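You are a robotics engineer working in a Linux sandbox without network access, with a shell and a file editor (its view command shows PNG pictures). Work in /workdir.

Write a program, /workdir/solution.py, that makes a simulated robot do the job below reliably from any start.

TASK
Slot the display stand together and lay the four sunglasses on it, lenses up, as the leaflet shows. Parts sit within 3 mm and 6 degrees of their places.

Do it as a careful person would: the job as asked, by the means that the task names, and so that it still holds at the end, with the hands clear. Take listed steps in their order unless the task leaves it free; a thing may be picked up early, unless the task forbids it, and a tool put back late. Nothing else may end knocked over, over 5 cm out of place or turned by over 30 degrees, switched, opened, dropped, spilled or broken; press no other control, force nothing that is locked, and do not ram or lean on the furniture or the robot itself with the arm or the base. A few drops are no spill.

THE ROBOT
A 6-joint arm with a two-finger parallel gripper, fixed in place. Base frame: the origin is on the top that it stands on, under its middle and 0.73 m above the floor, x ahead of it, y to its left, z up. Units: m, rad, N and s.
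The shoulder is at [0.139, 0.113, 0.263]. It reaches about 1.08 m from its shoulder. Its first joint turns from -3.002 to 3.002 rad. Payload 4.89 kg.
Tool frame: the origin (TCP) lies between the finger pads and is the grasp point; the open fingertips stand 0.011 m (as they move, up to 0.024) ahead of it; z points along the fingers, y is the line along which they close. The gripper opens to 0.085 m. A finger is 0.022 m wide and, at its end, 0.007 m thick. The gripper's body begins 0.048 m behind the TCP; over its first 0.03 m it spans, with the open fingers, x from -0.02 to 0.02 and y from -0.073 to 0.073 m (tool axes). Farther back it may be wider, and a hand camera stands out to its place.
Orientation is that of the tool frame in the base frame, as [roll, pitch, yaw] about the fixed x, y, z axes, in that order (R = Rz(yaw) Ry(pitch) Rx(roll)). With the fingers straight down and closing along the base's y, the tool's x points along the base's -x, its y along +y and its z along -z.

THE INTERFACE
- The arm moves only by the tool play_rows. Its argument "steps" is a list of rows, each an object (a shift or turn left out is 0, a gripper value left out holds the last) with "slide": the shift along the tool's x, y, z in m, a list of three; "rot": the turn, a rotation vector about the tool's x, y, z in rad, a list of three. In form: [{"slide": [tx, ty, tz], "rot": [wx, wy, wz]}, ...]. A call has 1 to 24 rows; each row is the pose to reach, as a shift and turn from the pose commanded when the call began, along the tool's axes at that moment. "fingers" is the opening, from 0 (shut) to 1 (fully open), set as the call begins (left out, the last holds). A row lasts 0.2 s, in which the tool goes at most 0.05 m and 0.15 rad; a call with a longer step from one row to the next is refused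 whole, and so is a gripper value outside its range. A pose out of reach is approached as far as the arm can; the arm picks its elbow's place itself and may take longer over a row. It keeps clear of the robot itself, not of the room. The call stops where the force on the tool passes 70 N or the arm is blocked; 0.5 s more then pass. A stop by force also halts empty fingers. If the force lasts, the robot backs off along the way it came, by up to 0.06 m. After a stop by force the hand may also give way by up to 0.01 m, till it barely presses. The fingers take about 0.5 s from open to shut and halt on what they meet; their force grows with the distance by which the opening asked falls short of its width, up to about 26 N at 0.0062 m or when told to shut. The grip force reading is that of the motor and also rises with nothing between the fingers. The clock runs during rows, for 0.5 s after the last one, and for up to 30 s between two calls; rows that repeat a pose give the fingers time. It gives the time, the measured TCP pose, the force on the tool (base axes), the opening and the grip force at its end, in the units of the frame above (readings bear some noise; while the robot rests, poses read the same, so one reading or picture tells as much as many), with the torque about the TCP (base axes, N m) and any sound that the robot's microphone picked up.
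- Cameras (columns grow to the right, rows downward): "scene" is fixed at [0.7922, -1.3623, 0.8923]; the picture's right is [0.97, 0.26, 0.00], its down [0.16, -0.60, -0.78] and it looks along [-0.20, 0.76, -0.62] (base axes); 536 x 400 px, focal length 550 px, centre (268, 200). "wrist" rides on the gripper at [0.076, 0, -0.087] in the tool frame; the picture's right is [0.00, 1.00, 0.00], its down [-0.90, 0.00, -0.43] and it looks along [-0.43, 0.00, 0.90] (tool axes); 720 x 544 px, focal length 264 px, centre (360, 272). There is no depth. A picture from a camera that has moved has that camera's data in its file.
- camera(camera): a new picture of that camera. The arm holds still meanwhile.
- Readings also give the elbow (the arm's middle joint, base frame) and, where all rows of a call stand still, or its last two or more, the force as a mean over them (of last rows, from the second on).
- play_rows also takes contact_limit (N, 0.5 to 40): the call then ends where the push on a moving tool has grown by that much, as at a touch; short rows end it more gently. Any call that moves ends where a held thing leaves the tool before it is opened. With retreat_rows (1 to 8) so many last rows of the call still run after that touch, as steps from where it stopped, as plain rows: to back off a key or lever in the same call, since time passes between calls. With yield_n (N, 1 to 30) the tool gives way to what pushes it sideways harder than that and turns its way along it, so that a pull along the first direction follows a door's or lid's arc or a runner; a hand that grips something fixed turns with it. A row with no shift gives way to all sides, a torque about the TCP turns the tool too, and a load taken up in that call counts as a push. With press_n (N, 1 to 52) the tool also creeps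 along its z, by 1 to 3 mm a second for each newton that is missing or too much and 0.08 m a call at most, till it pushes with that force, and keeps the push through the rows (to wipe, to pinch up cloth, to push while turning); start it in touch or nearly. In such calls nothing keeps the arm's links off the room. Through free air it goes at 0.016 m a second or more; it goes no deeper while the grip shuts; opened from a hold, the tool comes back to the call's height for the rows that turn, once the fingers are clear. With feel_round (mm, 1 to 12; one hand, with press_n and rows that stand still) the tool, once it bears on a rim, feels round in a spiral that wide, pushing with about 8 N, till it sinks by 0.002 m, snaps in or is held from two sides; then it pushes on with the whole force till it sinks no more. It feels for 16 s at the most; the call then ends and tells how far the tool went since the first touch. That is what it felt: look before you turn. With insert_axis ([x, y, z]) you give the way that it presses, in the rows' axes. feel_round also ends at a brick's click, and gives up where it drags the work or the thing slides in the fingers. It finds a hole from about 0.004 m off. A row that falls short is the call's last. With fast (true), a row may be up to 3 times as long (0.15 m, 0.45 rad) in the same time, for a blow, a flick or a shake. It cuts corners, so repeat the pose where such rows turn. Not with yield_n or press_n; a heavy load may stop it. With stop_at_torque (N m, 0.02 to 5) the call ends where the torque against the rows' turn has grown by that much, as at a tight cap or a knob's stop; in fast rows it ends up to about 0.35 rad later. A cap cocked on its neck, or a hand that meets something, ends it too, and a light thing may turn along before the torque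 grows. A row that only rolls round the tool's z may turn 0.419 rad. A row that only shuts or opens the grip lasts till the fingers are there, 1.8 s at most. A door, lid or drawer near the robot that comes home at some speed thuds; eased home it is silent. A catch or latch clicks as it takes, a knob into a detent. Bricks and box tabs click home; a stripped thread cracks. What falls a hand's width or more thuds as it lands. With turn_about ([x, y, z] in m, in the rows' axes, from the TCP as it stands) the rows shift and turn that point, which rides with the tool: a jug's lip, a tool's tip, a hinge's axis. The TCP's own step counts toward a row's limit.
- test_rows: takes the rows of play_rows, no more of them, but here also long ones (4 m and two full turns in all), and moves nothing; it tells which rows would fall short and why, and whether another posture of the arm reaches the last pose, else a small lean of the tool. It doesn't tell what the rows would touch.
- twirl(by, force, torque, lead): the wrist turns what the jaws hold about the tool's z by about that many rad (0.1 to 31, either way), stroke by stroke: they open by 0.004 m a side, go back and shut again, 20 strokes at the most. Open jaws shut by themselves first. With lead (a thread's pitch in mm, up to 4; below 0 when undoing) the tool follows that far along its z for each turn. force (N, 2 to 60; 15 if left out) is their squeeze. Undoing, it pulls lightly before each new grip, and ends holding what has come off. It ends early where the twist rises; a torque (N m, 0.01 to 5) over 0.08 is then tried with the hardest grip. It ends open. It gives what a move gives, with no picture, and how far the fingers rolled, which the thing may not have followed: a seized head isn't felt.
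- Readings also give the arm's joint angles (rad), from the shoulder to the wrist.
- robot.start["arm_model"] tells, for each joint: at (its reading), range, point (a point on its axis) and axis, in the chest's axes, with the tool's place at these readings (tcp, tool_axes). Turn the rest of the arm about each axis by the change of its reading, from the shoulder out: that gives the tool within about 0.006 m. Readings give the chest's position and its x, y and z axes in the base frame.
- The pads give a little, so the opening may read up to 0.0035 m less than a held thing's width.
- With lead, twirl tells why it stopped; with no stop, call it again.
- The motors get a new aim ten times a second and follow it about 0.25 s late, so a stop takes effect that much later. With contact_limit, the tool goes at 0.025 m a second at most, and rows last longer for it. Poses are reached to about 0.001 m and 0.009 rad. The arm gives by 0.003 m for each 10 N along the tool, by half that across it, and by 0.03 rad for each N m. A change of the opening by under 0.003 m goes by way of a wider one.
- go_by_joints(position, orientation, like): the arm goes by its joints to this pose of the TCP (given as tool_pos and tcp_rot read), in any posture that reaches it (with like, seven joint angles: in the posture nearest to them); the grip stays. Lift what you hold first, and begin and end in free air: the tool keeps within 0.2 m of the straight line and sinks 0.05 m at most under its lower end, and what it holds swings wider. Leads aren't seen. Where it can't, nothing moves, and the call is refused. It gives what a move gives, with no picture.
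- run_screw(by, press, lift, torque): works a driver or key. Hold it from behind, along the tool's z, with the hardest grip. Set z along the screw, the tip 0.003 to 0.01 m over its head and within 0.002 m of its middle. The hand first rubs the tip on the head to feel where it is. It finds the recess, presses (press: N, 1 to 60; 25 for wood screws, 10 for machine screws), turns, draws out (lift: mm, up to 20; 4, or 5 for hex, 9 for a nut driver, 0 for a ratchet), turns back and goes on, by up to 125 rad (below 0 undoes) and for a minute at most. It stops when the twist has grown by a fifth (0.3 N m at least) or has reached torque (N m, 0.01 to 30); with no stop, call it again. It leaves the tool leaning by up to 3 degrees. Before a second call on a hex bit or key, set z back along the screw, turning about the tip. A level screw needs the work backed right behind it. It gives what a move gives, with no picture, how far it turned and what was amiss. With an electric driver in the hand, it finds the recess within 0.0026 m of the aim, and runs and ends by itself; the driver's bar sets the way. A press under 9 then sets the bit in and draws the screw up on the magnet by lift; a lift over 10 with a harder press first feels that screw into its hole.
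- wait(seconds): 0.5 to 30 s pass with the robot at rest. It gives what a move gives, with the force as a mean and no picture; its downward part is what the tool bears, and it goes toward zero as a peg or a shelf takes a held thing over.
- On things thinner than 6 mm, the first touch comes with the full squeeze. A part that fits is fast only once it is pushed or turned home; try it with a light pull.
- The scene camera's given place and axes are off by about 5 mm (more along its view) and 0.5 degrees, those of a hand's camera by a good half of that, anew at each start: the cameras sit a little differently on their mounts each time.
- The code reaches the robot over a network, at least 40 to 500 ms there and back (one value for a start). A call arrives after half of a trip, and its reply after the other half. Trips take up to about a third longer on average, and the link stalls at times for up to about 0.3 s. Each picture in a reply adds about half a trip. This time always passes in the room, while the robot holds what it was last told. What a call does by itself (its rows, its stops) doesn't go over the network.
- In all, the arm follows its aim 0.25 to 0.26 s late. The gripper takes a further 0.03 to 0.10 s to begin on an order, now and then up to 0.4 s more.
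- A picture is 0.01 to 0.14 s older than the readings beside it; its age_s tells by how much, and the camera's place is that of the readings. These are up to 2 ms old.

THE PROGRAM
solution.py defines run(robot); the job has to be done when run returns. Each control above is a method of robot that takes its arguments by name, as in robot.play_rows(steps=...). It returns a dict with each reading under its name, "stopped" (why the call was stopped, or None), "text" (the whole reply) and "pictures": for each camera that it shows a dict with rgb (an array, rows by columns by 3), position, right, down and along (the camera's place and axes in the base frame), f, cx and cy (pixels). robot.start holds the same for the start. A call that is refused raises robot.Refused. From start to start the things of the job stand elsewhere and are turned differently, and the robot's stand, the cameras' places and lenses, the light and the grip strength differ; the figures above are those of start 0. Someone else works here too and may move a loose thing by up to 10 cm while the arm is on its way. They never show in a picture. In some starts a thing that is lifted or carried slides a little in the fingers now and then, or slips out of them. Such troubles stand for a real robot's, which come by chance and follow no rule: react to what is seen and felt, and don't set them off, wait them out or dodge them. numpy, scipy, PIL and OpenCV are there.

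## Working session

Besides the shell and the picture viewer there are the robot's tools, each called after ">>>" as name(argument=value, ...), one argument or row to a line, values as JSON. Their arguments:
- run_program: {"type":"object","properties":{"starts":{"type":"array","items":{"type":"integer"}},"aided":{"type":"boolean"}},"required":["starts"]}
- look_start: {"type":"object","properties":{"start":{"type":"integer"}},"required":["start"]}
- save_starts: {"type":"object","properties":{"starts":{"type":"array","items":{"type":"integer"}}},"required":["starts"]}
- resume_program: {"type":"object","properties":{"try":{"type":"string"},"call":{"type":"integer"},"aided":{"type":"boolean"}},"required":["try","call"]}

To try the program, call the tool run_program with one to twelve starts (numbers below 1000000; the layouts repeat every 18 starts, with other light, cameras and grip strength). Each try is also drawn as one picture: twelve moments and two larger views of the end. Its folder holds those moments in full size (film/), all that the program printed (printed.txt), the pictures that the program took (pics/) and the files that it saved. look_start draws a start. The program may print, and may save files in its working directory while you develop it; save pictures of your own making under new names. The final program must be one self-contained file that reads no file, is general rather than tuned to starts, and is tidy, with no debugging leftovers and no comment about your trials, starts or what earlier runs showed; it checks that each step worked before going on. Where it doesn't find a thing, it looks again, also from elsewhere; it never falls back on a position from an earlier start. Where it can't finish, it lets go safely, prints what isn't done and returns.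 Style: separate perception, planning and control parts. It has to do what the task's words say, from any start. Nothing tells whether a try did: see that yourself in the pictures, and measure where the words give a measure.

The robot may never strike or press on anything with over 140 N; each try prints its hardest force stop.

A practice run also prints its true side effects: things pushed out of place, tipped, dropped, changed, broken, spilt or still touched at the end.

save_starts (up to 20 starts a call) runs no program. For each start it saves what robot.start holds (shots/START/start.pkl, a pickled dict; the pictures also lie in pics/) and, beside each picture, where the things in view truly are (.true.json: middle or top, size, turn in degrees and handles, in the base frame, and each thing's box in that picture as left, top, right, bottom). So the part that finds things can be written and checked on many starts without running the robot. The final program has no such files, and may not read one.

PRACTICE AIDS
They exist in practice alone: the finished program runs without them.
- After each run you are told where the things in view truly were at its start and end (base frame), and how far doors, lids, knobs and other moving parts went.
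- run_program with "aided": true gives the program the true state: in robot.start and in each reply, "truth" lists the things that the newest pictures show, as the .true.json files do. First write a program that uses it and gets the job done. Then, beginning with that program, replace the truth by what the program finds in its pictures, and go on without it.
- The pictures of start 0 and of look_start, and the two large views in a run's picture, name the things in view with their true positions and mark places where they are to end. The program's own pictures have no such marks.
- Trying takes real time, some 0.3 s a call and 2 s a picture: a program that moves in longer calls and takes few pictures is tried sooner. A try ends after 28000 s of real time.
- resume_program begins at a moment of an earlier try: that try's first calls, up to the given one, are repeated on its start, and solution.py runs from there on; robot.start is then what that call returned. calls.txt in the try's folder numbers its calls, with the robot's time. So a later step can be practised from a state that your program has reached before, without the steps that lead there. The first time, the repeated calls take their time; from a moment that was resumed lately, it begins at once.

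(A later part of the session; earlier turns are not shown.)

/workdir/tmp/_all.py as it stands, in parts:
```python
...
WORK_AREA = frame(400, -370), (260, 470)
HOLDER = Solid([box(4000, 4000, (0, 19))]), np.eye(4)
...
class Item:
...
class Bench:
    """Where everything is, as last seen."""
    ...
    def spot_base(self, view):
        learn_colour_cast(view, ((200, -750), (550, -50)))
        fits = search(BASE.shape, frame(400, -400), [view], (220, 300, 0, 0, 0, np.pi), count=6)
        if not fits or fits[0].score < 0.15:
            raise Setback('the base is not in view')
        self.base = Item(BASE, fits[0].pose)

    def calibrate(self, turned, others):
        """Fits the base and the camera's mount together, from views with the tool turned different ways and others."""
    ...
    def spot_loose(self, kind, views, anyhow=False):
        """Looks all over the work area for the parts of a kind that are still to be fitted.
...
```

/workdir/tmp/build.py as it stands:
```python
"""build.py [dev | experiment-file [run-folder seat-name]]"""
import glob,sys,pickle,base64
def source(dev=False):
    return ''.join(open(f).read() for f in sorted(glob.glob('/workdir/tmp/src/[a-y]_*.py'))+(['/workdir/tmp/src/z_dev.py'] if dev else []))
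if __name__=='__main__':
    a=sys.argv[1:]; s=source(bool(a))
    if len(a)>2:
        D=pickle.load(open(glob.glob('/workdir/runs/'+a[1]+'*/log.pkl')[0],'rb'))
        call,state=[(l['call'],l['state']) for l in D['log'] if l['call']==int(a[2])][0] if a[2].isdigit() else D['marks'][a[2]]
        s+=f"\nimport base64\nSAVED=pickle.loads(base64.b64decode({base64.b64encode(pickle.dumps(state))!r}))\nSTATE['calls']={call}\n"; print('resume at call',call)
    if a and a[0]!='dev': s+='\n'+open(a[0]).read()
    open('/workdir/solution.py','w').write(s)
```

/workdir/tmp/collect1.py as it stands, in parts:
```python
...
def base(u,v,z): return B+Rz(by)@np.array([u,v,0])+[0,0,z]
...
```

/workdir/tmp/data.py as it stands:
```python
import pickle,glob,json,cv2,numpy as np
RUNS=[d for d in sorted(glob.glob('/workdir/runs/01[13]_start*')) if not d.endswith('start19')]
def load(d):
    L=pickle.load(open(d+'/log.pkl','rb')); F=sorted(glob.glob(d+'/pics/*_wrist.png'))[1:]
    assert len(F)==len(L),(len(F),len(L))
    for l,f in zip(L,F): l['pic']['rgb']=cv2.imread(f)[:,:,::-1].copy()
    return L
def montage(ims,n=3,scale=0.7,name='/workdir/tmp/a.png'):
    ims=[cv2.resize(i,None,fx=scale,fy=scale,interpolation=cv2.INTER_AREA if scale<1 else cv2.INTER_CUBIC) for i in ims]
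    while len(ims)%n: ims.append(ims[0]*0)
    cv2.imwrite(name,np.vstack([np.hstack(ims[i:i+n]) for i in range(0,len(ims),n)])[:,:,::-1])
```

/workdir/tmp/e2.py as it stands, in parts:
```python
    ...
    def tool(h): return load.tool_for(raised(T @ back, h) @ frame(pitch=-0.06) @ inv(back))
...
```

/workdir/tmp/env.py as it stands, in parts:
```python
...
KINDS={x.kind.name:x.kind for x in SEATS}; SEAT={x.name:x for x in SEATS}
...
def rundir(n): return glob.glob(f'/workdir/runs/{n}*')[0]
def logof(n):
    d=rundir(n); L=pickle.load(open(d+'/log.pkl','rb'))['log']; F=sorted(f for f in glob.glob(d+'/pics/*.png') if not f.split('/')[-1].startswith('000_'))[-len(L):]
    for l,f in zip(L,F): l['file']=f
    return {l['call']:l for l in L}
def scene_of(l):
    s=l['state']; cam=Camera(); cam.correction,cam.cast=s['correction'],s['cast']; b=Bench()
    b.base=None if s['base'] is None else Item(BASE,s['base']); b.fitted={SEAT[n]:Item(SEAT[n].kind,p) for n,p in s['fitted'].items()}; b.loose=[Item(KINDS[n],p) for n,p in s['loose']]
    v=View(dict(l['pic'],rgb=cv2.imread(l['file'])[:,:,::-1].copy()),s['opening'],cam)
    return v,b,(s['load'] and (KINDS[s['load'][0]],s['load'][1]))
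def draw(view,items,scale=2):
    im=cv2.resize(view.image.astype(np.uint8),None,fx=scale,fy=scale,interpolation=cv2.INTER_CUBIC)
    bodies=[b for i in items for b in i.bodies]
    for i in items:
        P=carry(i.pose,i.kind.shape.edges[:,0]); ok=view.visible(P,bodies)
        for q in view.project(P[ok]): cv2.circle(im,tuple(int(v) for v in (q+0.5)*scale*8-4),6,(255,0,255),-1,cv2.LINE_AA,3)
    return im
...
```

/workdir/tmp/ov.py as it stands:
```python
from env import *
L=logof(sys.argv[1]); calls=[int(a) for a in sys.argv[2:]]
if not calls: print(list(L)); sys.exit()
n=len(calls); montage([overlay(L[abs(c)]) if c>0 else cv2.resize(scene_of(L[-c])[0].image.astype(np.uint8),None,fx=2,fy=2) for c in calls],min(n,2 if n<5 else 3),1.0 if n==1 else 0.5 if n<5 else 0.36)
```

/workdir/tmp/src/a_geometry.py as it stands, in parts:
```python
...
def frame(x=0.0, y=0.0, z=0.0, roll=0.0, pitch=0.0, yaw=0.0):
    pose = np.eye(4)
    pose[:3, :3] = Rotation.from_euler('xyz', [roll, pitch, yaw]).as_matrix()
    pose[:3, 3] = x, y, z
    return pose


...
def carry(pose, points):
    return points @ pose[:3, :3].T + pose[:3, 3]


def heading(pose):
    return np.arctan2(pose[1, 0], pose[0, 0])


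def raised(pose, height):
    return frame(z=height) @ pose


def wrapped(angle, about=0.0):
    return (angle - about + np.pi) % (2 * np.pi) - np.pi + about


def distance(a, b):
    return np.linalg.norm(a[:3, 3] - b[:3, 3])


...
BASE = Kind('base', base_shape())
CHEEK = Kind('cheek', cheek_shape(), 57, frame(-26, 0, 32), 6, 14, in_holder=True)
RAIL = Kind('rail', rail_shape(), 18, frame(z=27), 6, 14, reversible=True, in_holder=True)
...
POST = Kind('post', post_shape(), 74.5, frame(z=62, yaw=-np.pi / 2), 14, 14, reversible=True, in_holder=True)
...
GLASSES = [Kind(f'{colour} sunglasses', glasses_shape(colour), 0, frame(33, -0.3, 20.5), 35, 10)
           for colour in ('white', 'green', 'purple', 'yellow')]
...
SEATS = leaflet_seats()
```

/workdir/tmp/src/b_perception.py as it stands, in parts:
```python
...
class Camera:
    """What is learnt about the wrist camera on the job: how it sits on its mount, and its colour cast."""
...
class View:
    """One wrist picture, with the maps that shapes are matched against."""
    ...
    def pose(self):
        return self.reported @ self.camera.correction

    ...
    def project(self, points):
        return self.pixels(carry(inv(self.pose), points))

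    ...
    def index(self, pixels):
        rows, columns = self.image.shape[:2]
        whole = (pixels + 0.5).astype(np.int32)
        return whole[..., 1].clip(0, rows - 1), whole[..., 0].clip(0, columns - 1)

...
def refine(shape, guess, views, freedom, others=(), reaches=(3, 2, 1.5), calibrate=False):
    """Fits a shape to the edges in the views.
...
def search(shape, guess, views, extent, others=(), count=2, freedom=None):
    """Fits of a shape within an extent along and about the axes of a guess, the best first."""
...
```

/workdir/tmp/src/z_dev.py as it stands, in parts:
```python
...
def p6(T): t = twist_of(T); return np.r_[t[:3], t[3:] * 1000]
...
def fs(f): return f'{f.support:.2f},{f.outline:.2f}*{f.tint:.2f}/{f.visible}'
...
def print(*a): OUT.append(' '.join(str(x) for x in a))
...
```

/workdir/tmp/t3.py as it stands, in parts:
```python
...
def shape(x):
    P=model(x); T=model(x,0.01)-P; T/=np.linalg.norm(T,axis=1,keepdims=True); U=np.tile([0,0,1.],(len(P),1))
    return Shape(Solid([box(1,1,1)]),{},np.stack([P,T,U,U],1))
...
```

```bash
cd /workdir/runs; cat 027_start46/trace.txt | cut -c1-130 | grep -v "refine\|search" | awk 'NR<130'
```

```text
== first cheek call 14 clock 33.2 cpu 16
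    lean [ 0. -0.] 10.9 20.0
    fingers 0 6.1 [-2.2  0.9  4.2]
    length 0.83,0.81*0.98/75 [ 0.3 -0.3 -0.  -0.4 -0.4  0.8]
    peck 28 1 [  3.3  -0.2  13.2  -4.  -28.9   3.1] [ 0.5 -0.7 -0.4]
    peck 30 1 [  3.9   0.4  13.5  -4.  -27.9   3.1] [ 0.2 -0.2 -0.1]
    peck 32 1 [  3.5  -0.8  13.5  -4.  -27.9   1.1] [ 0.4  0.4 -0.1]
    peck 34 1 [  4.3   0.8  14.   -4.  -28.9   3.1] [ 1.1  0.4 -0.1]
    peck 36 1 [  4.1   1.1  13.9  -4.  -27.9   1.1] [-0.2  0.1 -0.3]
    peck 38 1 [  3.6  -1.7  13.7  -4.  -28.9   1.1] [ 0.3  0.3 -1. ]
    peck 40 1 [  3.7   1.6  13.8  -4.  -28.9   1.1] [0.1 0.7 0.4]
    peck 42 1 [  3.3  -1.2  13.5  -2.  -27.9   1.1] [-0.2  0.   1.6]
    peck 44 0 [  3.8  -0.3   8.9  -4.  -28.9   1.1] [ 0.2 -0.1 -1.2]
    peck 45 1 [  0.5  -0.2   8.7  -4.  -31.9   1.1] [ 0.8  0.2 -0.5]
    peck 47 1 [  0.8  -0.2   8.4  -4.  -31.9   1.1] [-0.1 -1.1 -0.7]
    peck 49 1 [  1.   -0.3  10.4  -4.  -29.9   3.1] [-0.4 -0.4 -1.1]
    peck 51 1 [  1.4  -0.   11.4  -4.  -30.9   3.1] [ 0.3  0.3 -0.3]
    peck 53 1 [  0.9  -0.2   7.5  -8.  -30.9   0. ] [ 0.7 -1.3 -0.9]
    peck 55 1 [  1.4   0.2   8.   -7.  -31.9  -1. ] [-0.5 -0.7 -0.5]
    peck 57 1 [  1.3   0.2   9.6  -7.  -31.9  -1. ] [ 0.3 -0.4 -0.1]
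    peck 59 1 [  0.4   0.4   9.2  -9.  -31.9  -1. ] [-0.4 -1.7 -0.7]
    peck 61 1 [  0.4  -0.2   8.1  -6.  -31.9  -1. ] [ 0.4 -0.5 -1.3]
    peck 63 1 [  1.2   0.1   9.1 -11.  -30.9  -0. ] [-1.  0. -1.]
    peck 65 1 [  0.9   0.3  10.3 -16.  -30.9  -0.1] [0.1 0.2 0.1]
    peck 67 1 [  1.2   0.6  11.2 -13.  -32.9   0.9] [ 0.4 -0.4 -0.5]
    peck 69 1 [  0.   -0.5   8.3  -7.  -30.9   0. ] [0.  0.6 0. ]
    peck 71 1 [  1.   -0.7   8.3  -4.  -29.9   0.1] [-0.6  1.   0. ]
    peck 73 1 [  0.8   0.6   8.8 -13.  -27.9  -2.1] [-0.3  0.  -1.2]
    peck 75 1 [  1.6  -0.4  10.   -6.  -29.9  -2. ] [-0.5  0.3 -0.7]
    peck 77 1 [  0.2   0.5  10.4  -7.  -30.9  -2. ] [ 1.3 -0.5  0.1]
    peck 79 1 [  2.    0.4   6.1  -7.  -30.9  -2. ] [-0.4 -0.6  0.1]
    peck 81 1 [  0.4  -0.7   8.2   1.2 -30.9  -0.9] [-0.5 -0.4  0.3]
    peck 83 1 [  0.9   1.    8.8  -5.1 -30.9  -2.9] [-0.8 -0.7 -1.3]
    peck 85 1 [  1.4  -0.7  10.3   3.1 -29.9  -1.8] [-0.7 -0.1  0.4]
    peck 87 1 [  0.2   0.5  11.2   1.1 -36.9  -1.8] [ 0.  -0.7  0.6]
    peck 89 1 [  0.3  -0.5  11.7  10.  -33.   -7.7] [0.3 0.6 0. ]
first cheek: the cheek does not go in
    length 0.83,0.81*0.98/75 [ 0.  -0.  -0.  -0.9 -0.3 -0.3]
    peck 102 0 [  4.1   0.2   8.5   2.3 -31.2  -1.2] [-0.4  0.4 -0.3]
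    peck 103 1 [  0.2   0.    8.3   0.3 -33.2  -1.2] [ 0.8 -0.5 -0.7]
    peck 105 1 [  0.1   0.2   8.    2.3 -31.2  -1.2] [ 0.5  0.  -1. ]
    peck 107 1 [  1.6  -0.3   4.9   2.3 -33.2  -1.2] [-0.3  0.  -0.2]
    peck 109 1 [  0.2   0.2   2.7   2.3 -31.2  -1.2] [-0.2  0.5 -0.4]
    peck 110 1 [ 0.4 -0.2  0.3 -2.9 -0.2 -1.2] [ 0.3 -0.9  0.4]
    fingers 16 15.5 [ 0.  -0.3 -0.3]
  placed first cheek True [-0.1 -0.1 -0.   3.1  0.  -2.2]
== second cheek call 114 clock 198.6 cpu 20
    lean [ 0. -0.] 2.9 43.4
    fingers 0 6.1 [-0.2  0.3 -0.2]
    length 0.83,0.81*0.98/73 [ 0.3 -0.2  0.1 -0.2 -0.1  0.8]
    peck 129 0 [  3.8   0.    8.8   3.3 -33.8  -2.2] [ 0.4 -0.7 -1.2]
    peck 130 1 [  0.3  -0.2   8.6   1.4 -38.8  -0.3] [ 1.1  0.5 -0.2]
    peck 132 1 [  0.9   0.2   8.5   1.4 -38.8  -0.3] [-1.1 -1.5 -0.8]
    peck 134 0 [  0.9  -0.4   3.2   1.4 -38.8  -0.3] [-0.2 -0.2 -0.8]
    peck 135 1 [ 0.9 -0.2 -0.1  0.2  0.2 -0.3] [0.1 0.7 0.4]
    fingers 16 16.1 [-0.8 -0.3 -0.5]
  placed second cheek True [ 0.8 -0.1  0.  -0.9 -0.   1.4]
== rail of step 1 call 139 clock 245.6 cpu 21
    lean [ 0. -0.] 10.1 35.8
    fingers 0 5.8 [-1.6  0.3  0.1]
    length 0.88,0.87*0.80/52 [ 8.9 -0.1  0.  -0.5  0.   2.3]
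    peck 153 0 [  0.8   0.3   2.6  -1.2 -24.   -2. ] [-0.6  0.3 -0.3]
    peck 154 1 [-0.  -0.2  0.5 -1.2 -7.  -3. ] [-0.2  0.2  0.8]
    fingers 16 15.8 [ 0.1 -0.2  0.6]
  placed rail of step 1 True [-0.1  0.1  0.   0.7  0.   6.8]
== rail of step 2 call 158 clock 283.2 cpu 23
    lean [ 0. -0.] 10.1 35.9
    fingers 0 6.1 [0.1 1.7 1.1]
    length 0.93,0.92*0.87/52 [-1.6 -0.2  0.1 -0.9  0.1 -0. ]
    peck 172 1 [ -0.3  -1.3   8.3  -1.2 -29.9   2.6] [0.  0.7 0. ]
    peck 174 0 [ -0.1   0.1   3.2  -1.3 -29.9  -4.4] [-0.6 -0.5 -0.4]
    peck 175 1 [ 0.2  0.1 -0.1 -1.3 -4.9  1.6] [0.1 0.4 0.2]
    fingers 16 16.0 [-0.1 -0.2  0.7]
  placed rail of step 2 True [ 0.5  0.2 -0.   1.8  0.  10.3]
== rail of step 3 call 179 clock 326.1 cpu 25
    lean [ 0. -0.] 50.8 36.1
    fingers 0 6.2 [-1.2  0.5  0.7]
    length 0.90,0.89*0.85/49 [ 4.4 -0.3  0.1 -0.9  0.  -0.5]
    peck 193 1 [  0.7  -0.2  15.   -2.5 -31.    1.2] [-0.2  0.  -0.2]
    peck 195 1 [ -0.3   0.2  14.5  -2.5 -33.    1.2] [ 0.2 -0.4 -1.5]
    peck 197 1 [ -0.7  -0.4   9.   -2.3 -31.   10.2] [ 0.3 -0.3  0.3]
    peck 199 1 [ -0.   -0.2   8.9  -2.5 -31.    1.2] [-0.5 -0.1  0.8]
    peck 201 1 [ -0.    0.3   9.7  -4.3 -31.1  10.2] [-0.1 -0.3 -0.2]
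    peck 203 1 [  1.    0.4   8.9  -2.5 -30.    3.2] [0.7 0.2 0.4]
    peck 205 1 [  0.8  -0.3   9.5  -2.6 -31.   -6.8] [ 0.2 -0.3 -0.8]
    peck 207 1 [ -0.7   0.4   8.1  -2.4 -30.    8.2] [ 0.3 -1.  -0.7]
    peck 209 1 [  0.6   0.1   9.3  -2.4 -31.    8.2] [ 1.3  0.3 -1.1]
    peck 211 1 [ -0.   -0.4  10.9  -0.4 -31.   -6.7] [ 0.7 -0.7  0.4]
    peck 213 1 [  0.4   0.9   5.7  -1.4 -31.    6.2] [-0.3  0.2 -0.5]
    peck 215 0 [  0.4  -0.1   3.2  -1.4 -31.   -1.8] [-0.5  0.1 -0.6]
    peck 216 1 [-0.1  0.6  0.2  2.7 -2.  -1.7] [-0.2 -0.8  0.8]
    fingers 16 15.9 [0.5 0.3 0.2]
  placed rail of step 3 True [ 0.7  0.1 -0.   2.4  0.   6.6]
== rail of step 4 call 220 clock 395.1 cpu 26
    lean [ 0. -0.] 49.6 35.9
    fingers 0 6.0 [-0.2  0.1  0. ]
    length 0.90,0.87*0.85/51 [ 1.  -0.2  0.  -0.7  0.   0.4]
    peck 234 0 [  0.1   0.3   2.6  -2.4 -29.   -4.1] [ 0.   0.1 -0.4]
    peck 235 1 [ 0.8  0.4 -0.1  4.9 -2.   3. ] [0.4 0.2 1.5]
    fingers 16 16.0 [ 0.3 -0.2 -0.2]
  placed rail of step 4 True [ 0.6 -0.1 -0.   0.4  0.   9.7]
== board of step 1 call 239 clock 434.9 cpu 28
    lean [ 0. -0.] 13.1 -6.1
    fingers 0 50.1 [ 0.3 -0.3  0.8]
    length 0.92,0.91*0.99/97 [ 0.2 -0.2  0.3 -0.1  1.2  4.9]
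    peck 254 1 [ 0.2  0.3  5.8 -1.7  0.1 -1.9] [0.  0.1 0.1]
    fingers 60 59.7 [ 0.3  0.2 -0.7]
    push 259 0 [64.2  0.3 29.5 -3.6 -4.   2.2] [-0.3  0.4  0.2]
  placed board of step 1 True [-0.4 -0.   0.  -2.5 -0.   8.4]
== board of step 2 call 262 clock 483.7 cpu 30
    lean [ 0. -0.] -8.6 -5.6
board of step 2: the fingers met something on the way to the board
    fingers 69.8 69.7 [-0.8 -1.6  2.3]
    lean [ 0. -0.] -8.3 -5.6
board of step 2: the fingers met something on the way to the board
    fingers 70.0 69.7 [ 0.6 -0.8  1.7]
    lean [ 0. -0.] -8.4 -5.6
board of step 2: the fingers met something on the way to the board
SETBACK gave up on the board of step 2
end calls 302 clock 559.7 cpu 39
```

```bash
cd /workdir/tmp; python3 ov.py 027_start43; python3 ov.py 027_start45; cat > crop.py <<'EOF'
"""crop.py RUN call:kindname[:half] ... -> raw and overlay crops round the first item of that kind nearest the tool"""
from env import *
tiles=[]
for a in sys.argv[1:]:
    if ':' not in a: L=logof(a); continue
    c,k,*h=a.split(':'); l=L[int(c)]; v,b,held=scene_of(l); half=int(h[0]) if h else 70
    items=b.items()+([Item(held[0],v.tool@held[1])] if held else [])
    it=min([i for i in items if i.kind.name.startswith(k)],key=lambda i:np.linalg.norm((i.pose-v.tool)[:2,3]))
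    P=v.project(it.points); q=((P.min(0)+P.max(0))/2).astype(int); s=max(1,round(230/half))
    for im in (cv2.resize(v.image.astype(np.uint8),None,fx=s,fy=s,interpolation=cv2.INTER_CUBIC),draw(v,items,s)):
        im=cv2.copyMakeBorder(im,half*s,half*s,half*s,half*s,cv2.BORDER_CONSTANT)
        tiles.append(cv2.resize(im[q[1]*s:(q[1]+2*half)*s,q[0]*s:(q[0]+2*half)*s],(460,460)))
montage(tiles,4 if len(tiles)>4 or len(tiles)==4 and 0 else 2,1.0 if len(tiles)<=4 else 0.75)
EOF
sed -n 1,30p data.py | grep -A8 "def montage"
```

```text
[3, 6, 8, 10, 12, 14, 16, 25, 38, 40, 50, 61, 63, 72, 82, 84, 93, 107, 109, 118, 126, 129, 138, 148, 151, 160, 171, 174, 184, 195, 198, 207, 218, 221, 230, 241, 244, 254, 295]
[3, 6, 8, 10, 12, 14, 16, 20, 22, 24, 26, 36, 47, 50, 55, 57, 59, 61, 71, 84, 86, 95, 103, 105, 114, 124, 126, 135, 145, 148, 157, 171, 174, 183, 194, 198, 208, 219, 222, 231, 244, 247, 256, 267, 270, 280, 309]
def montage(ims,n=3,scale=0.7,name='/workdir/tmp/a.png'):
    ims=[cv2.resize(i,None,fx=scale,fy=scale,interpolation=cv2.INTER_AREA if scale<1 else cv2.INTER_CUBIC) for i in ims]
    while len(ims)%n: ims.append(ims[0]*0)
    cv2.imwrite(name,np.vstack([np.hstack(ims[i:i+n]) for i in range(0,len(ims),n)])[:,:,::-1])
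```

```bash
cd /workdir/tmp; python3 crop.py 027_start43 244:post:60 295:post:60 027_start45 270:post:60 309:post:60
```

```text
(no output)
```

View /workdir/tmp/a.png

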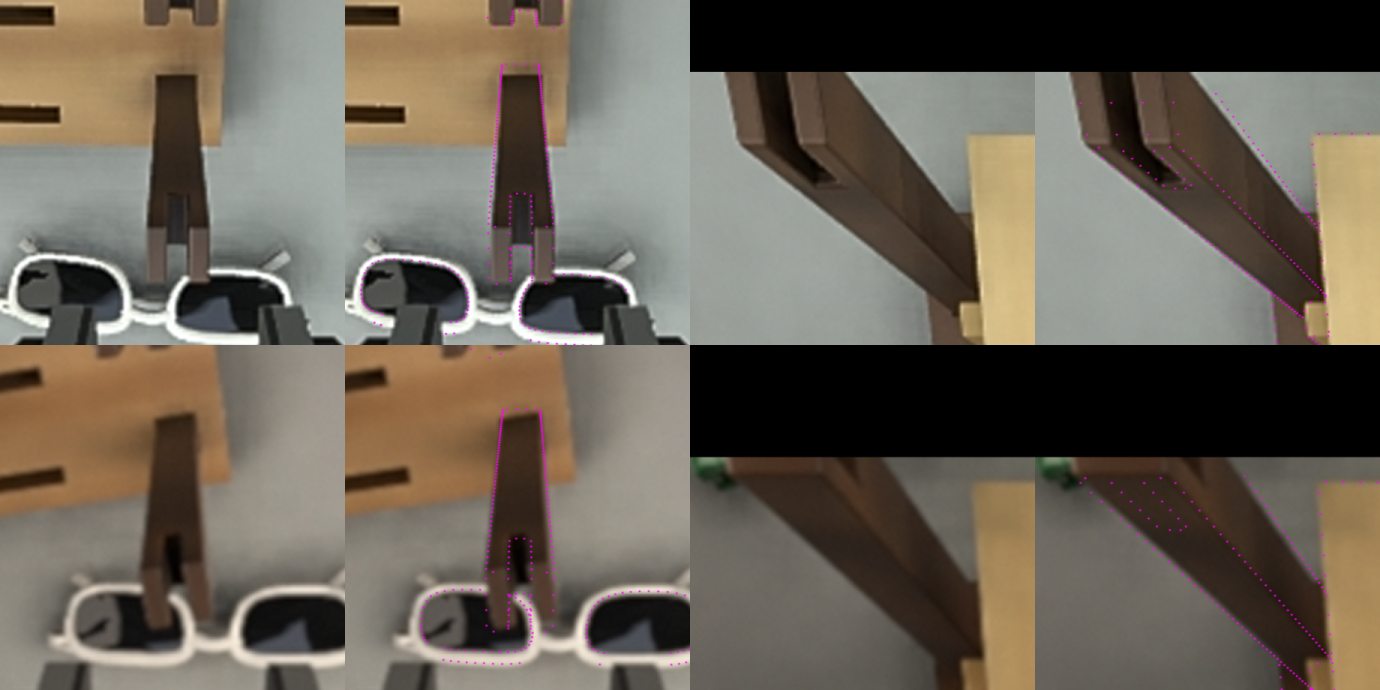

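```bash
cd /workdir/tmp; grep -A4 "== first post" ../runs/027_start45/trace.txt | cut -c1-170; sed -n 46,56p ../runs/027_start45/trace.txt | cut -c1-170; python3 ov.py 027_start45 16 50 270 280
```

```text
== first post call 267 clock 540.7 cpu 49
    search 0.85,0.82*0.93/163 0.83,0.81*0.93/163 0.77,0.75*0.95/168 0.59,0.55*0.90/168 [    0.1    -2.8    -0.     -2.2     1.8 -1466.2]
    lean [ 0. -0.] 11.7 4.3
    fingers 0 14.0 [0.1 1.2 1.1]
    length 0.41,0.31*0.77/113 [ 0.4  0.4  0.   4.8 -0.  -0.6]
    fingers 26.0 26.2 [-0.3  1.  -0.1]
    refine 0.93,0.88*0.96/2854 [0.1 0.3 0.  0.  0.  0.5]
    search 0.93,0.89*0.99/866 0.88,0.83*0.99/486 0.42,0.37*0.99/256 0.29,0.26*0.99/242 0.29,0.26*0.99/242 [ 22.1 -14.1   0.    0.    0.  -44.7]
    search 0.86,0.79*1.00/190 0.41,0.37*0.99/198 0.40,0.36*1.00/183 0.31,0.23*0.93/138 [-0.5 -0.3  0.1  1.   0.5 -0.4]
    lean [  0. 120.] 2.6 46.9
    fingers 0 5.7 [0.  0.  0.2]
    length 0.80,0.77*0.99/80 [-0.6 -0.1 -0.   0.2 -0.2  1.7]
    search 0.87,0.85*0.99/80 0.78,0.76*0.99/76 [ -0.1  -0.1  -0.3   0.4 -17.9   1.3]
    refine 0.84,0.76*0.98/398 [-0.5  0.   0.  -0.   0.   0.1]
    refine 0.90,0.82*0.99/216 [ 0.  -0.1  0.   0.   0.  -0.3]
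    peck 74 0 [  4.   -0.3   9.1  -5.4 -27.7   0.1] [-0.3 -0.2 -0.7]
```

View /workdir/tmp/a.png

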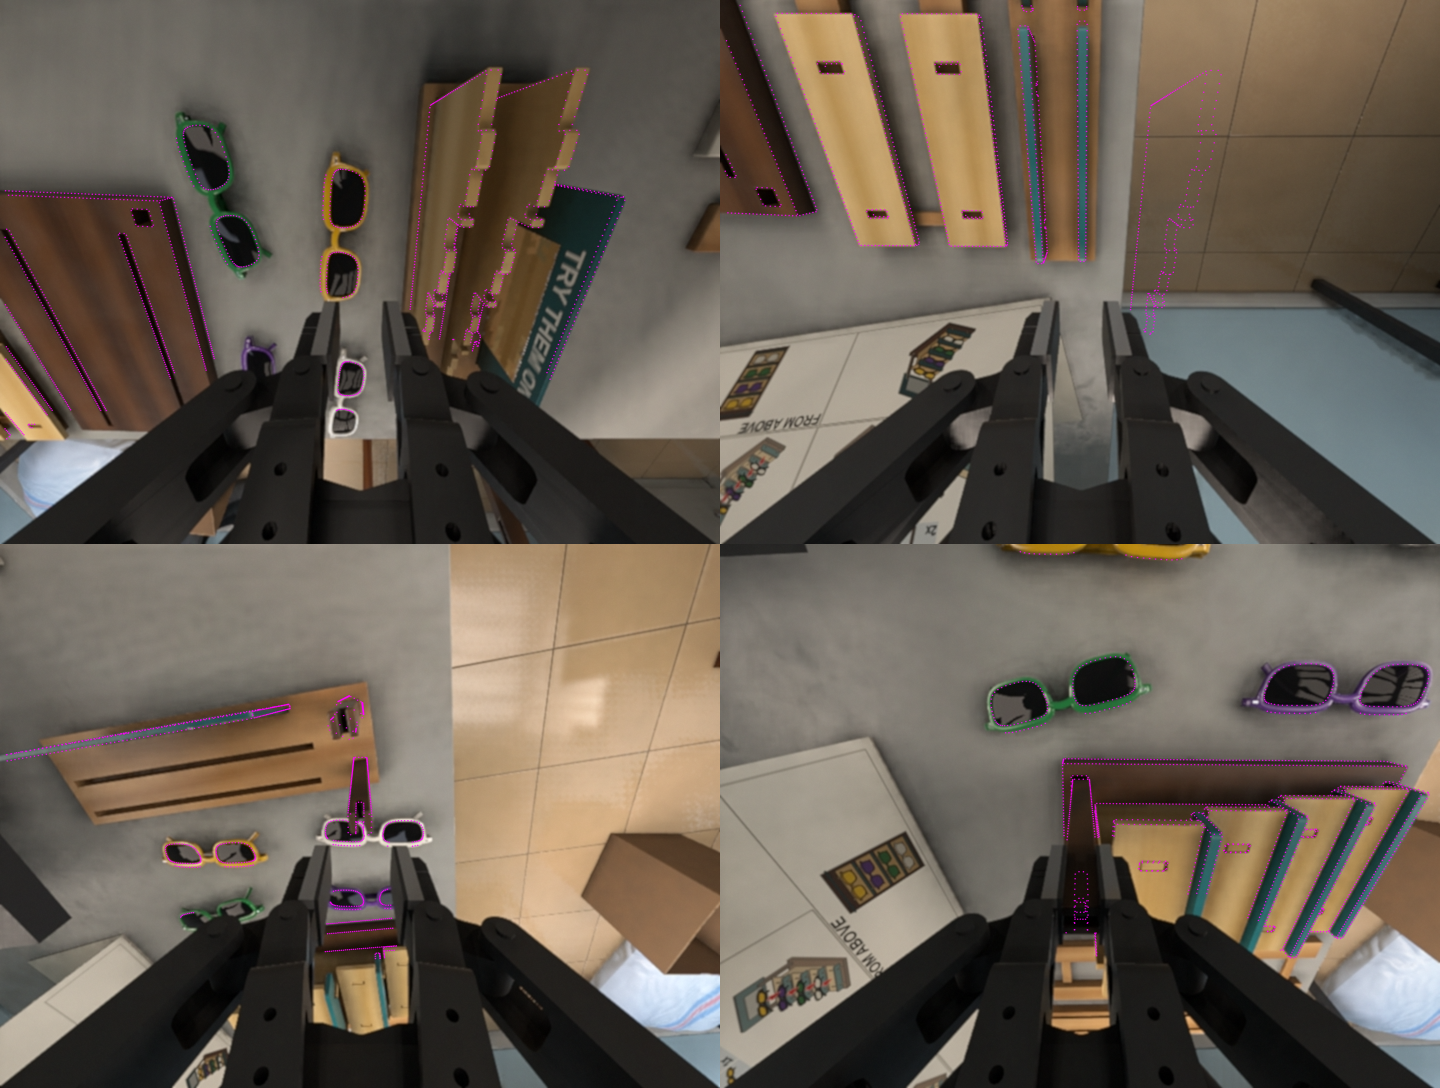

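```bash
cd /workdir/tmp
ls ../shots | head -30 | tr '\n' ' '; ls ../shots/3 ../shots/3/pics; python3 - <<'EOF'
import json,glob
f=sorted(glob.glob('/workdir/shots/3/pics/*.true.json'))
for x in f:
    d=json.load(open(x)); t=d if isinstance(d,list) else d[list(d)[0]]
    print(x,len(t)); print(t[0]); print([ (a.get('name') or a.get('thing')) for a in t])
EOF
cat data.py | head -40
```

```text
0 1 10 11 12 13 14 15 16 17 2 3 4 5 6 7 8 9 ../shots/3:
pics
start.pkl

../shots/3/pics:
000_scene.json
000_scene.png
000_scene.true.json
000_wrist.json
000_wrist.png
000_wrist.true.json
import pickle,glob,json,cv2,numpy as np
RUNS=[d for d in sorted(glob.glob('/workdir/runs/01[13]_start*')) if not d.endswith('start19')]
def load(d):
    L=pickle.load(open(d+'/log.pkl','rb')); F=sorted(glob.glob(d+'/pics/*_wrist.png'))[1:]
    assert len(F)==len(L),(len(F),len(L))
    for l,f in zip(L,F): l['pic']['rgb']=cv2.imread(f)[:,:,::-1].copy()
    return L
def montage(ims,n=3,scale=0.7,name='/workdir/tmp/a.png'):
    ims=[cv2.resize(i,None,fx=scale,fy=scale,interpolation=cv2.INTER_AREA if scale<1 else cv2.INTER_CUBIC) for i in ims]
    while len(ims)%n: ims.append(ims[0]*0)
    cv2.imwrite(name,np.vstack([np.hstack(ims[i:i+n]) for i in range(0,len(ims),n)])[:,:,::-1])Traceback (most recent call last):
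  File "<stdin>", line 5, in <module>
TypeError: object of type 'float' has no len()
```

```bash
cd /workdir/tmp; python3 - <<'EOF'
import json,glob
for x in sorted(glob.glob('/workdir/shots/3/pics/*.true.json')):
    d=json.load(open(x)); print({k:(v if not isinstance(v,list) else len(v)) for k,v in d.items()})
    t=[v for v in d.values() if isinstance(v,list)][0]
    print(t[0]); print([a.get('name') for a in t])
EOF
```

```text
{'time_s': 0.0, 'things': 16}
{'name': 'stand base', 'centre': [0.387, -0.429, 0.009], 'size': [0.18, 0.296, 0.018], 'yaw': 94.0, 'tilt': 0, 'foot_top_z': [0.0, 0.018], 'box': [196, 185, 322, 264]}
['stand base', 'stepped cheek', 'forked post', 'stepped cheek', 'forked post', 'mirror sign', 'front rail', 'shelf board', 'white sunglasses', 'front rail', 'shelf board', 'green sunglasses', 'front rail', 'shelf board', 'purple sunglasses', 'front rail']
{'time_s': 0.0, 'things': 16}
{'name': 'stand base', 'centre': [0.387, -0.429, 0.009], 'size': [0.18, 0.296, 0.018], 'yaw': 94.0, 'tilt': 0, 'foot_top_z': [0.0, 0.018], 'box': [359, 247, 467, 383]}
['stand base', 'stepped cheek', 'forked post', 'stepped cheek', 'forked post', 'mirror sign', 'front rail', 'shelf board', 'white sunglasses', 'front rail', 'shelf board', 'green sunglasses', 'front rail', 'shelf board', 'purple sunglasses', 'front rail']
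```

```bash
cd /workdir/tmp; ls *.py | tr '\n' ' '; cat t9.py | head -30; python3 - <<'EOF'
import sys; sys.path.insert(0,'/workdir/tmp')
from data import *
L=load(RUNS[0]); print(len(RUNS)); print([(l.get('tag')) for l in L]); print(L[0].keys())
EOF
```

```text
_all.py arm0.py arm1.py arm2.py build.py collect1.py crop.py data.py e1.py e2.py e3.py e4.py e5.py e6.py e7.py ed.py env.py fit0.py lib.py m1.py m2.py m3.py ov.py p1.py rect.py show.py t1.py t2.py t3.py t4.py t5.py t6.py t7.py t8.py t9.py from env import *
import glob
for d in sorted(glob.glob('/workdir/runs/025*')):
    L=logof(d.split('/')[-1]); cs=list(L)[:6]; cam=Camera()
    V=[View(dict(L[c]['pic'],rgb=cv2.imread(L[c]['file'])[:,:,::-1].copy()),20,cam) for c in cs]
    b=Bench(); b.spot_base(V[0]); t=time.time()
    try: b.calibrate(V[1:4],[V[0]]+V[4:])
    except Setback as e: print(e)
    print(d[-2:],p6(cam.correction),p6(b.base.pose),[round(refine(BASE.shape,b.base.pose,[v],np.zeros(6),reaches=(1.5,)).support,2) for v in V],round(time.time()-t,1))
17
['over', 'cal', 'cal', 'cal', 'survey', 'survey', 'front rail', 'shelf board', 'green sunglasses', 'stepped cheek', 'mirror sign', 'forked post']
dict_keys(['tag', 'pic', 'o', 'truth'])
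```

```bash
cd /workdir/tmp; cat > surveys.py <<'EOF'
"""survey data of all runs: calibrates once and caches"""
from env import *
import os
NAMES={'stand base':'base','stepped cheek':'cheek','forked post':'post','mirror sign':'sign','front rail':'rail','shelf board':'board'}
def true_items(truth):
    out=[]
    for t in truth:
        n=NAMES.get(t['name'],t['name'])
        if n!='base' and n not in KINDS: continue
        k=BASE if n=='base' else KINDS[n]; c=1000*np.array(t['centre']); y=np.radians(t['yaw'])
        if k in (BASE,CHEEK,POST): y-=np.pi/2
        out.append(Item(k,frame(c[0],c[1],k.rest_height,yaw=y)))
    return out
def truth_of(start):
    d=json.load(open(f'/workdir/shots/{start%18}/pics/000_scene.true.json')); return true_items(d['things'])
def dirs(): return [d for d in sorted(glob.glob('/workdir/runs/0*_start*')) if (d.split('/')[-1][:3] in ('011','013','025') or int(d.split('/')[-1][:3])>=27) and not d.endswith('start19') and os.path.exists(d+'/log.pkl') and os.path.exists(d+'/pics/000_wrist.png')]
def raw_views(d,cam):
    L=pickle.load(open(d+'/log.pkl','rb')); L=L['log'] if isinstance(L,dict) else L
    F=sorted(f for f in glob.glob(d+'/pics/*_wrist.png') if not f.split('/')[-1].startswith('000_'))
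    return [View(dict(l['pic'],rgb=cv2.imread(f)[:,:,::-1].copy()),20,cam) for l,f in list(zip(L,F))[:6]]
CACHE='/workdir/tmp/cal.pkl'
def calibrated(d):
    C=pickle.load(open(CACHE,'rb')) if os.path.exists(CACHE) else {}
    cam=Camera(); V=raw_views(d,cam); b=Bench()
    if d not in C:
        b.spot_base(V[0]); b.calibrate(V[1:4],[V[0]]+V[4:]); C[d]=cam.correction,cam.cast,b.base.pose; pickle.dump(C,open(CACHE,'wb'))
    cam.correction,cam.cast,p=C[d]; b.base=Item(BASE,p); return b,V
if __name__=='__main__':
    out={}
    for d in dirs():
        start=int(d.split('start')[-1]); t=time.time()
        try: b,V=calibrated(d)
        except Setback as e: print(d,e); continue
        T=truth_of(start); msg=''
        for k in dict.fromkeys(s.kind for s in SEATS):
            b.spot_loose(k,[V[0]]+V[4:]); F=[i for i in b.loose if i.kind is k]
            if len(F)!=sum(s.kind is k for s in SEATS): msg+=f' {k.name} count {len(F)};'
            for u in T:
                if u.kind is k:
                    f=min(F,key=lambda i:distance(i.pose,u.pose)) if F else None
                    if f is None: continue
                    a=wrapped(2*(heading(f.pose)-heading(u.pose)))/2
                    if distance(f.pose,u.pose)>4 or abs(a)>0.06: msg+=f' {k.name} {distance(f.pose,u.pose):.0f}mm {a:.2f};'
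        out[start%18]=(b.base.pose,[(i.kind.name,i.pose) for i in b.loose])
        print(start,round(time.time()-t),msg,flush=True)
    pickle.dump(out,open('benches.pkl','wb'))
EOF
timeout 570 python3 surveys.py
```

```text
18 12 
20 12  post 2mm -0.08; post 4mm 1.08;
21 12  post 1mm 1.26;
22 11  post 41mm -0.43; post 12mm -0.33;
23 11  post 2mm 0.41; post 5mm -0.59;
24 11  post 7mm 1.00; post 1mm -0.07;
25 11 
26 11  post 4mm 0.90; post 3mm 0.75;
27 12 
28 13  post 11mm 1.08; post 2mm 1.09;
29 12  cheek 36mm -0.01; post 13mm -0.26; post 3mm 1.22;
30 12  post 7mm 0.51;
31 13 
32 12  rail 4mm 0.00; post 3mm 1.27; post 2mm -0.12;
33 11 
34 11 
35 12 
37 14  post 1mm -0.21;
38 14  post 2mm 1.29; yellow sunglasses count 0;
39 14  post 1mm -0.12; post 1mm 1.42;
40 15  cheek 36mm -0.01; post 2mm 1.19; post 3mm 1.25;
41 15  rail count 3; rail 36mm -0.00; post 2mm 0.08; post 2mm 0.67;
42 14  yellow sunglasses count 0;
43 15 
44 15  post 3mm 0.47;
45 14  post 2mm -0.16; post 2mm 0.98;
46 14  post 6mm 1.36; post 7mm 1.14;
```

```bash
cd /workdir/tmp; cat > t10.py <<'EOF'
from surveys import *
tiles=[]
for run,k in (('025_start38',GLASSES[3]),('025_start42',GLASSES[3]),('013_start29',CHEEK),('025_start40',CHEEK),('025_start41',RAIL)):
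    d=rundir(run); b,V=calibrated(d); W=[V[0]]+V[4:]; start=int(run[-2:])
    middle,extent=WORK_AREA
    fits=search(k.shape,raised(middle,k.rest_height),W,(*extent,0,0,0,0.45),[HOLDER]*k.in_holder,count=11)
    print(run,k.name); 
    for f in fits[:5]: print('   ',fs(f),p6(f.pose)[[0,1,5]])
    for u in truth_of(start):
        if u.kind is k: f=refine(k.shape,u.pose,W,(2,2,0,0,0,.02),[HOLDER]); print('  true',fs(f),p6(f.pose)[[0,1,5]])
    if k is GLASSES[3]:
        v=V[5]; q=v.project(fits[0].pose[:3,3][None])[0].astype(int); tiles.append(v.image[max(0,q[1]-80):q[1]+80,q[0]-80:q[0]+80].astype(np.uint8))
        P=carry(fits[0].pose,k.shape.patches['yellow'][:,0]); i=v.index(v.project(P)); print(np.median(v.chroma[i]-v.camera.cast,0),np.median(v.brightness[i]),v.camera.cast)
        P=carry(fits[0].pose,k.shape.patches['black'][:,0]); i=v.index(v.project(P)); print(np.median(v.chroma[i]-v.camera.cast,0),np.sort(v.brightness[i]))
montage([cv2.resize(t,(160,160)) for t in tiles],2,2.5)
EOF
python3 t10.py
```

```text
025_start38 yellow sunglasses
    1.00,1.00*0.20/236 [312.98 -89.2   78.56]
    0.70,0.67*0.27/236 [313.19 -92.89 -16.48]
    0.70,0.64*0.21/236 [313.45 -82.19 -92.24]
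    0.63,0.61*0.23/236 [320.08 -88.52  76.83]
    0.54,0.48*0.21/236 [300.07 -89.06 140.27]
[ 0.03 -0.71] 0.6893711 [ 0.02 -0.07]
[0.18 0.01] [-1.23 -1.22 -1.22 -1.21 -1.19 -1.18 -1.17 -1.16 -1.11 -1.09 -1.08 -1.07 -1.06 -1.05 -1.05 -1.05 -1.04 -1.02 -1.02 -0.69 -0.3  -0.3  -0.28 -0.26]
025_start42 yellow sunglasses
    1.00,1.00*0.17/354 [ 279.36 -216.88  -70.7 ]
    0.62,0.58*0.28/354 [ 347.13 -219.05  -50.3 ]
    0.66,0.64*0.23/354 [ 278.92 -221.06 -179.01]
    0.65,0.60*0.23/354 [ 346.77 -224.96 -211.07]
    0.79,0.78*0.15/349 [ 280.04 -214.64 -144.38]
[ 0.06 -0.61] 0.6619489 [ 0.02 -0.04]
[ 0.2  -0.03] [-1.32 -1.31 -1.26 -1.22 -1.2  -1.17 -1.16 -1.16 -1.16 -1.15 -1.15 -1.14 -1.13 -1.12 -1.12 -1.1  -1.09 -1.03 -0.86 -0.75 -0.64 -0.45 -0.42 -0.31]
013_start29 cheek
    0.92,0.87*1.00/607 [327.51 -71.01 -59.56]
    0.89,0.85*0.89/595 [329.77 -35.15 -60.17]
    0.48,0.40*0.92/593 [327.31 -57.04 145.17]
    0.39,0.32*0.90/593 [359.24 -83.76 -68.85]
    0.40,0.33*0.86/589 [ 382.26  -84.75 -108.31]
  true 0.92,0.87*1.00/607 [327.51 -71.01 -59.53]
  true 0.88,0.85*0.89/595 [329.77 -35.14 -60.13]
025_start40 cheek
    0.95,0.93*0.99/609 [331.36 -57.57 -94.48]
    0.49,0.42*0.87/602 [332.09 -43.37  55.22]
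    0.49,0.43*0.79/589 [397.37 -47.58 -80.96]
    0.45,0.36*0.90/606 [358.16 -71.74 -94.79]
    0.42,0.37*0.85/590 [389.53 -74.64 -93.72]
  true 0.95,0.93*0.99/609 [331.35 -57.57 -94.43]
  true 0.92,0.90*0.82/574 [334.79 -21.76 -93.73]
025_start41 rail
    0.94,0.94*0.98/249 [ 539.73 -729.19   14.5 ]
    0.89,0.89*0.99/232 [ 368.49 -768.07   19.09]
    0.88,0.88*0.96/232 [ 367.71 -731.99   18.04]
    0.85,0.83*0.90/251 [ 523.54 -729.41   13.42]
    0.82,0.80*0.89/232 [ 384.28 -767.75   19.92]
  true 0.96,0.96*0.95/242 [  540.75  -765.13 -3126.56]
  true 0.89,0.89*0.96/232 [  369.9   -768.04 -3122.29]
  true 0.96,0.96*0.98/249 [  539.95  -729.18 -3126.94]
  true 0.90,0.90*0.95/232 [  369.26  -731.96 -3123.64]
```

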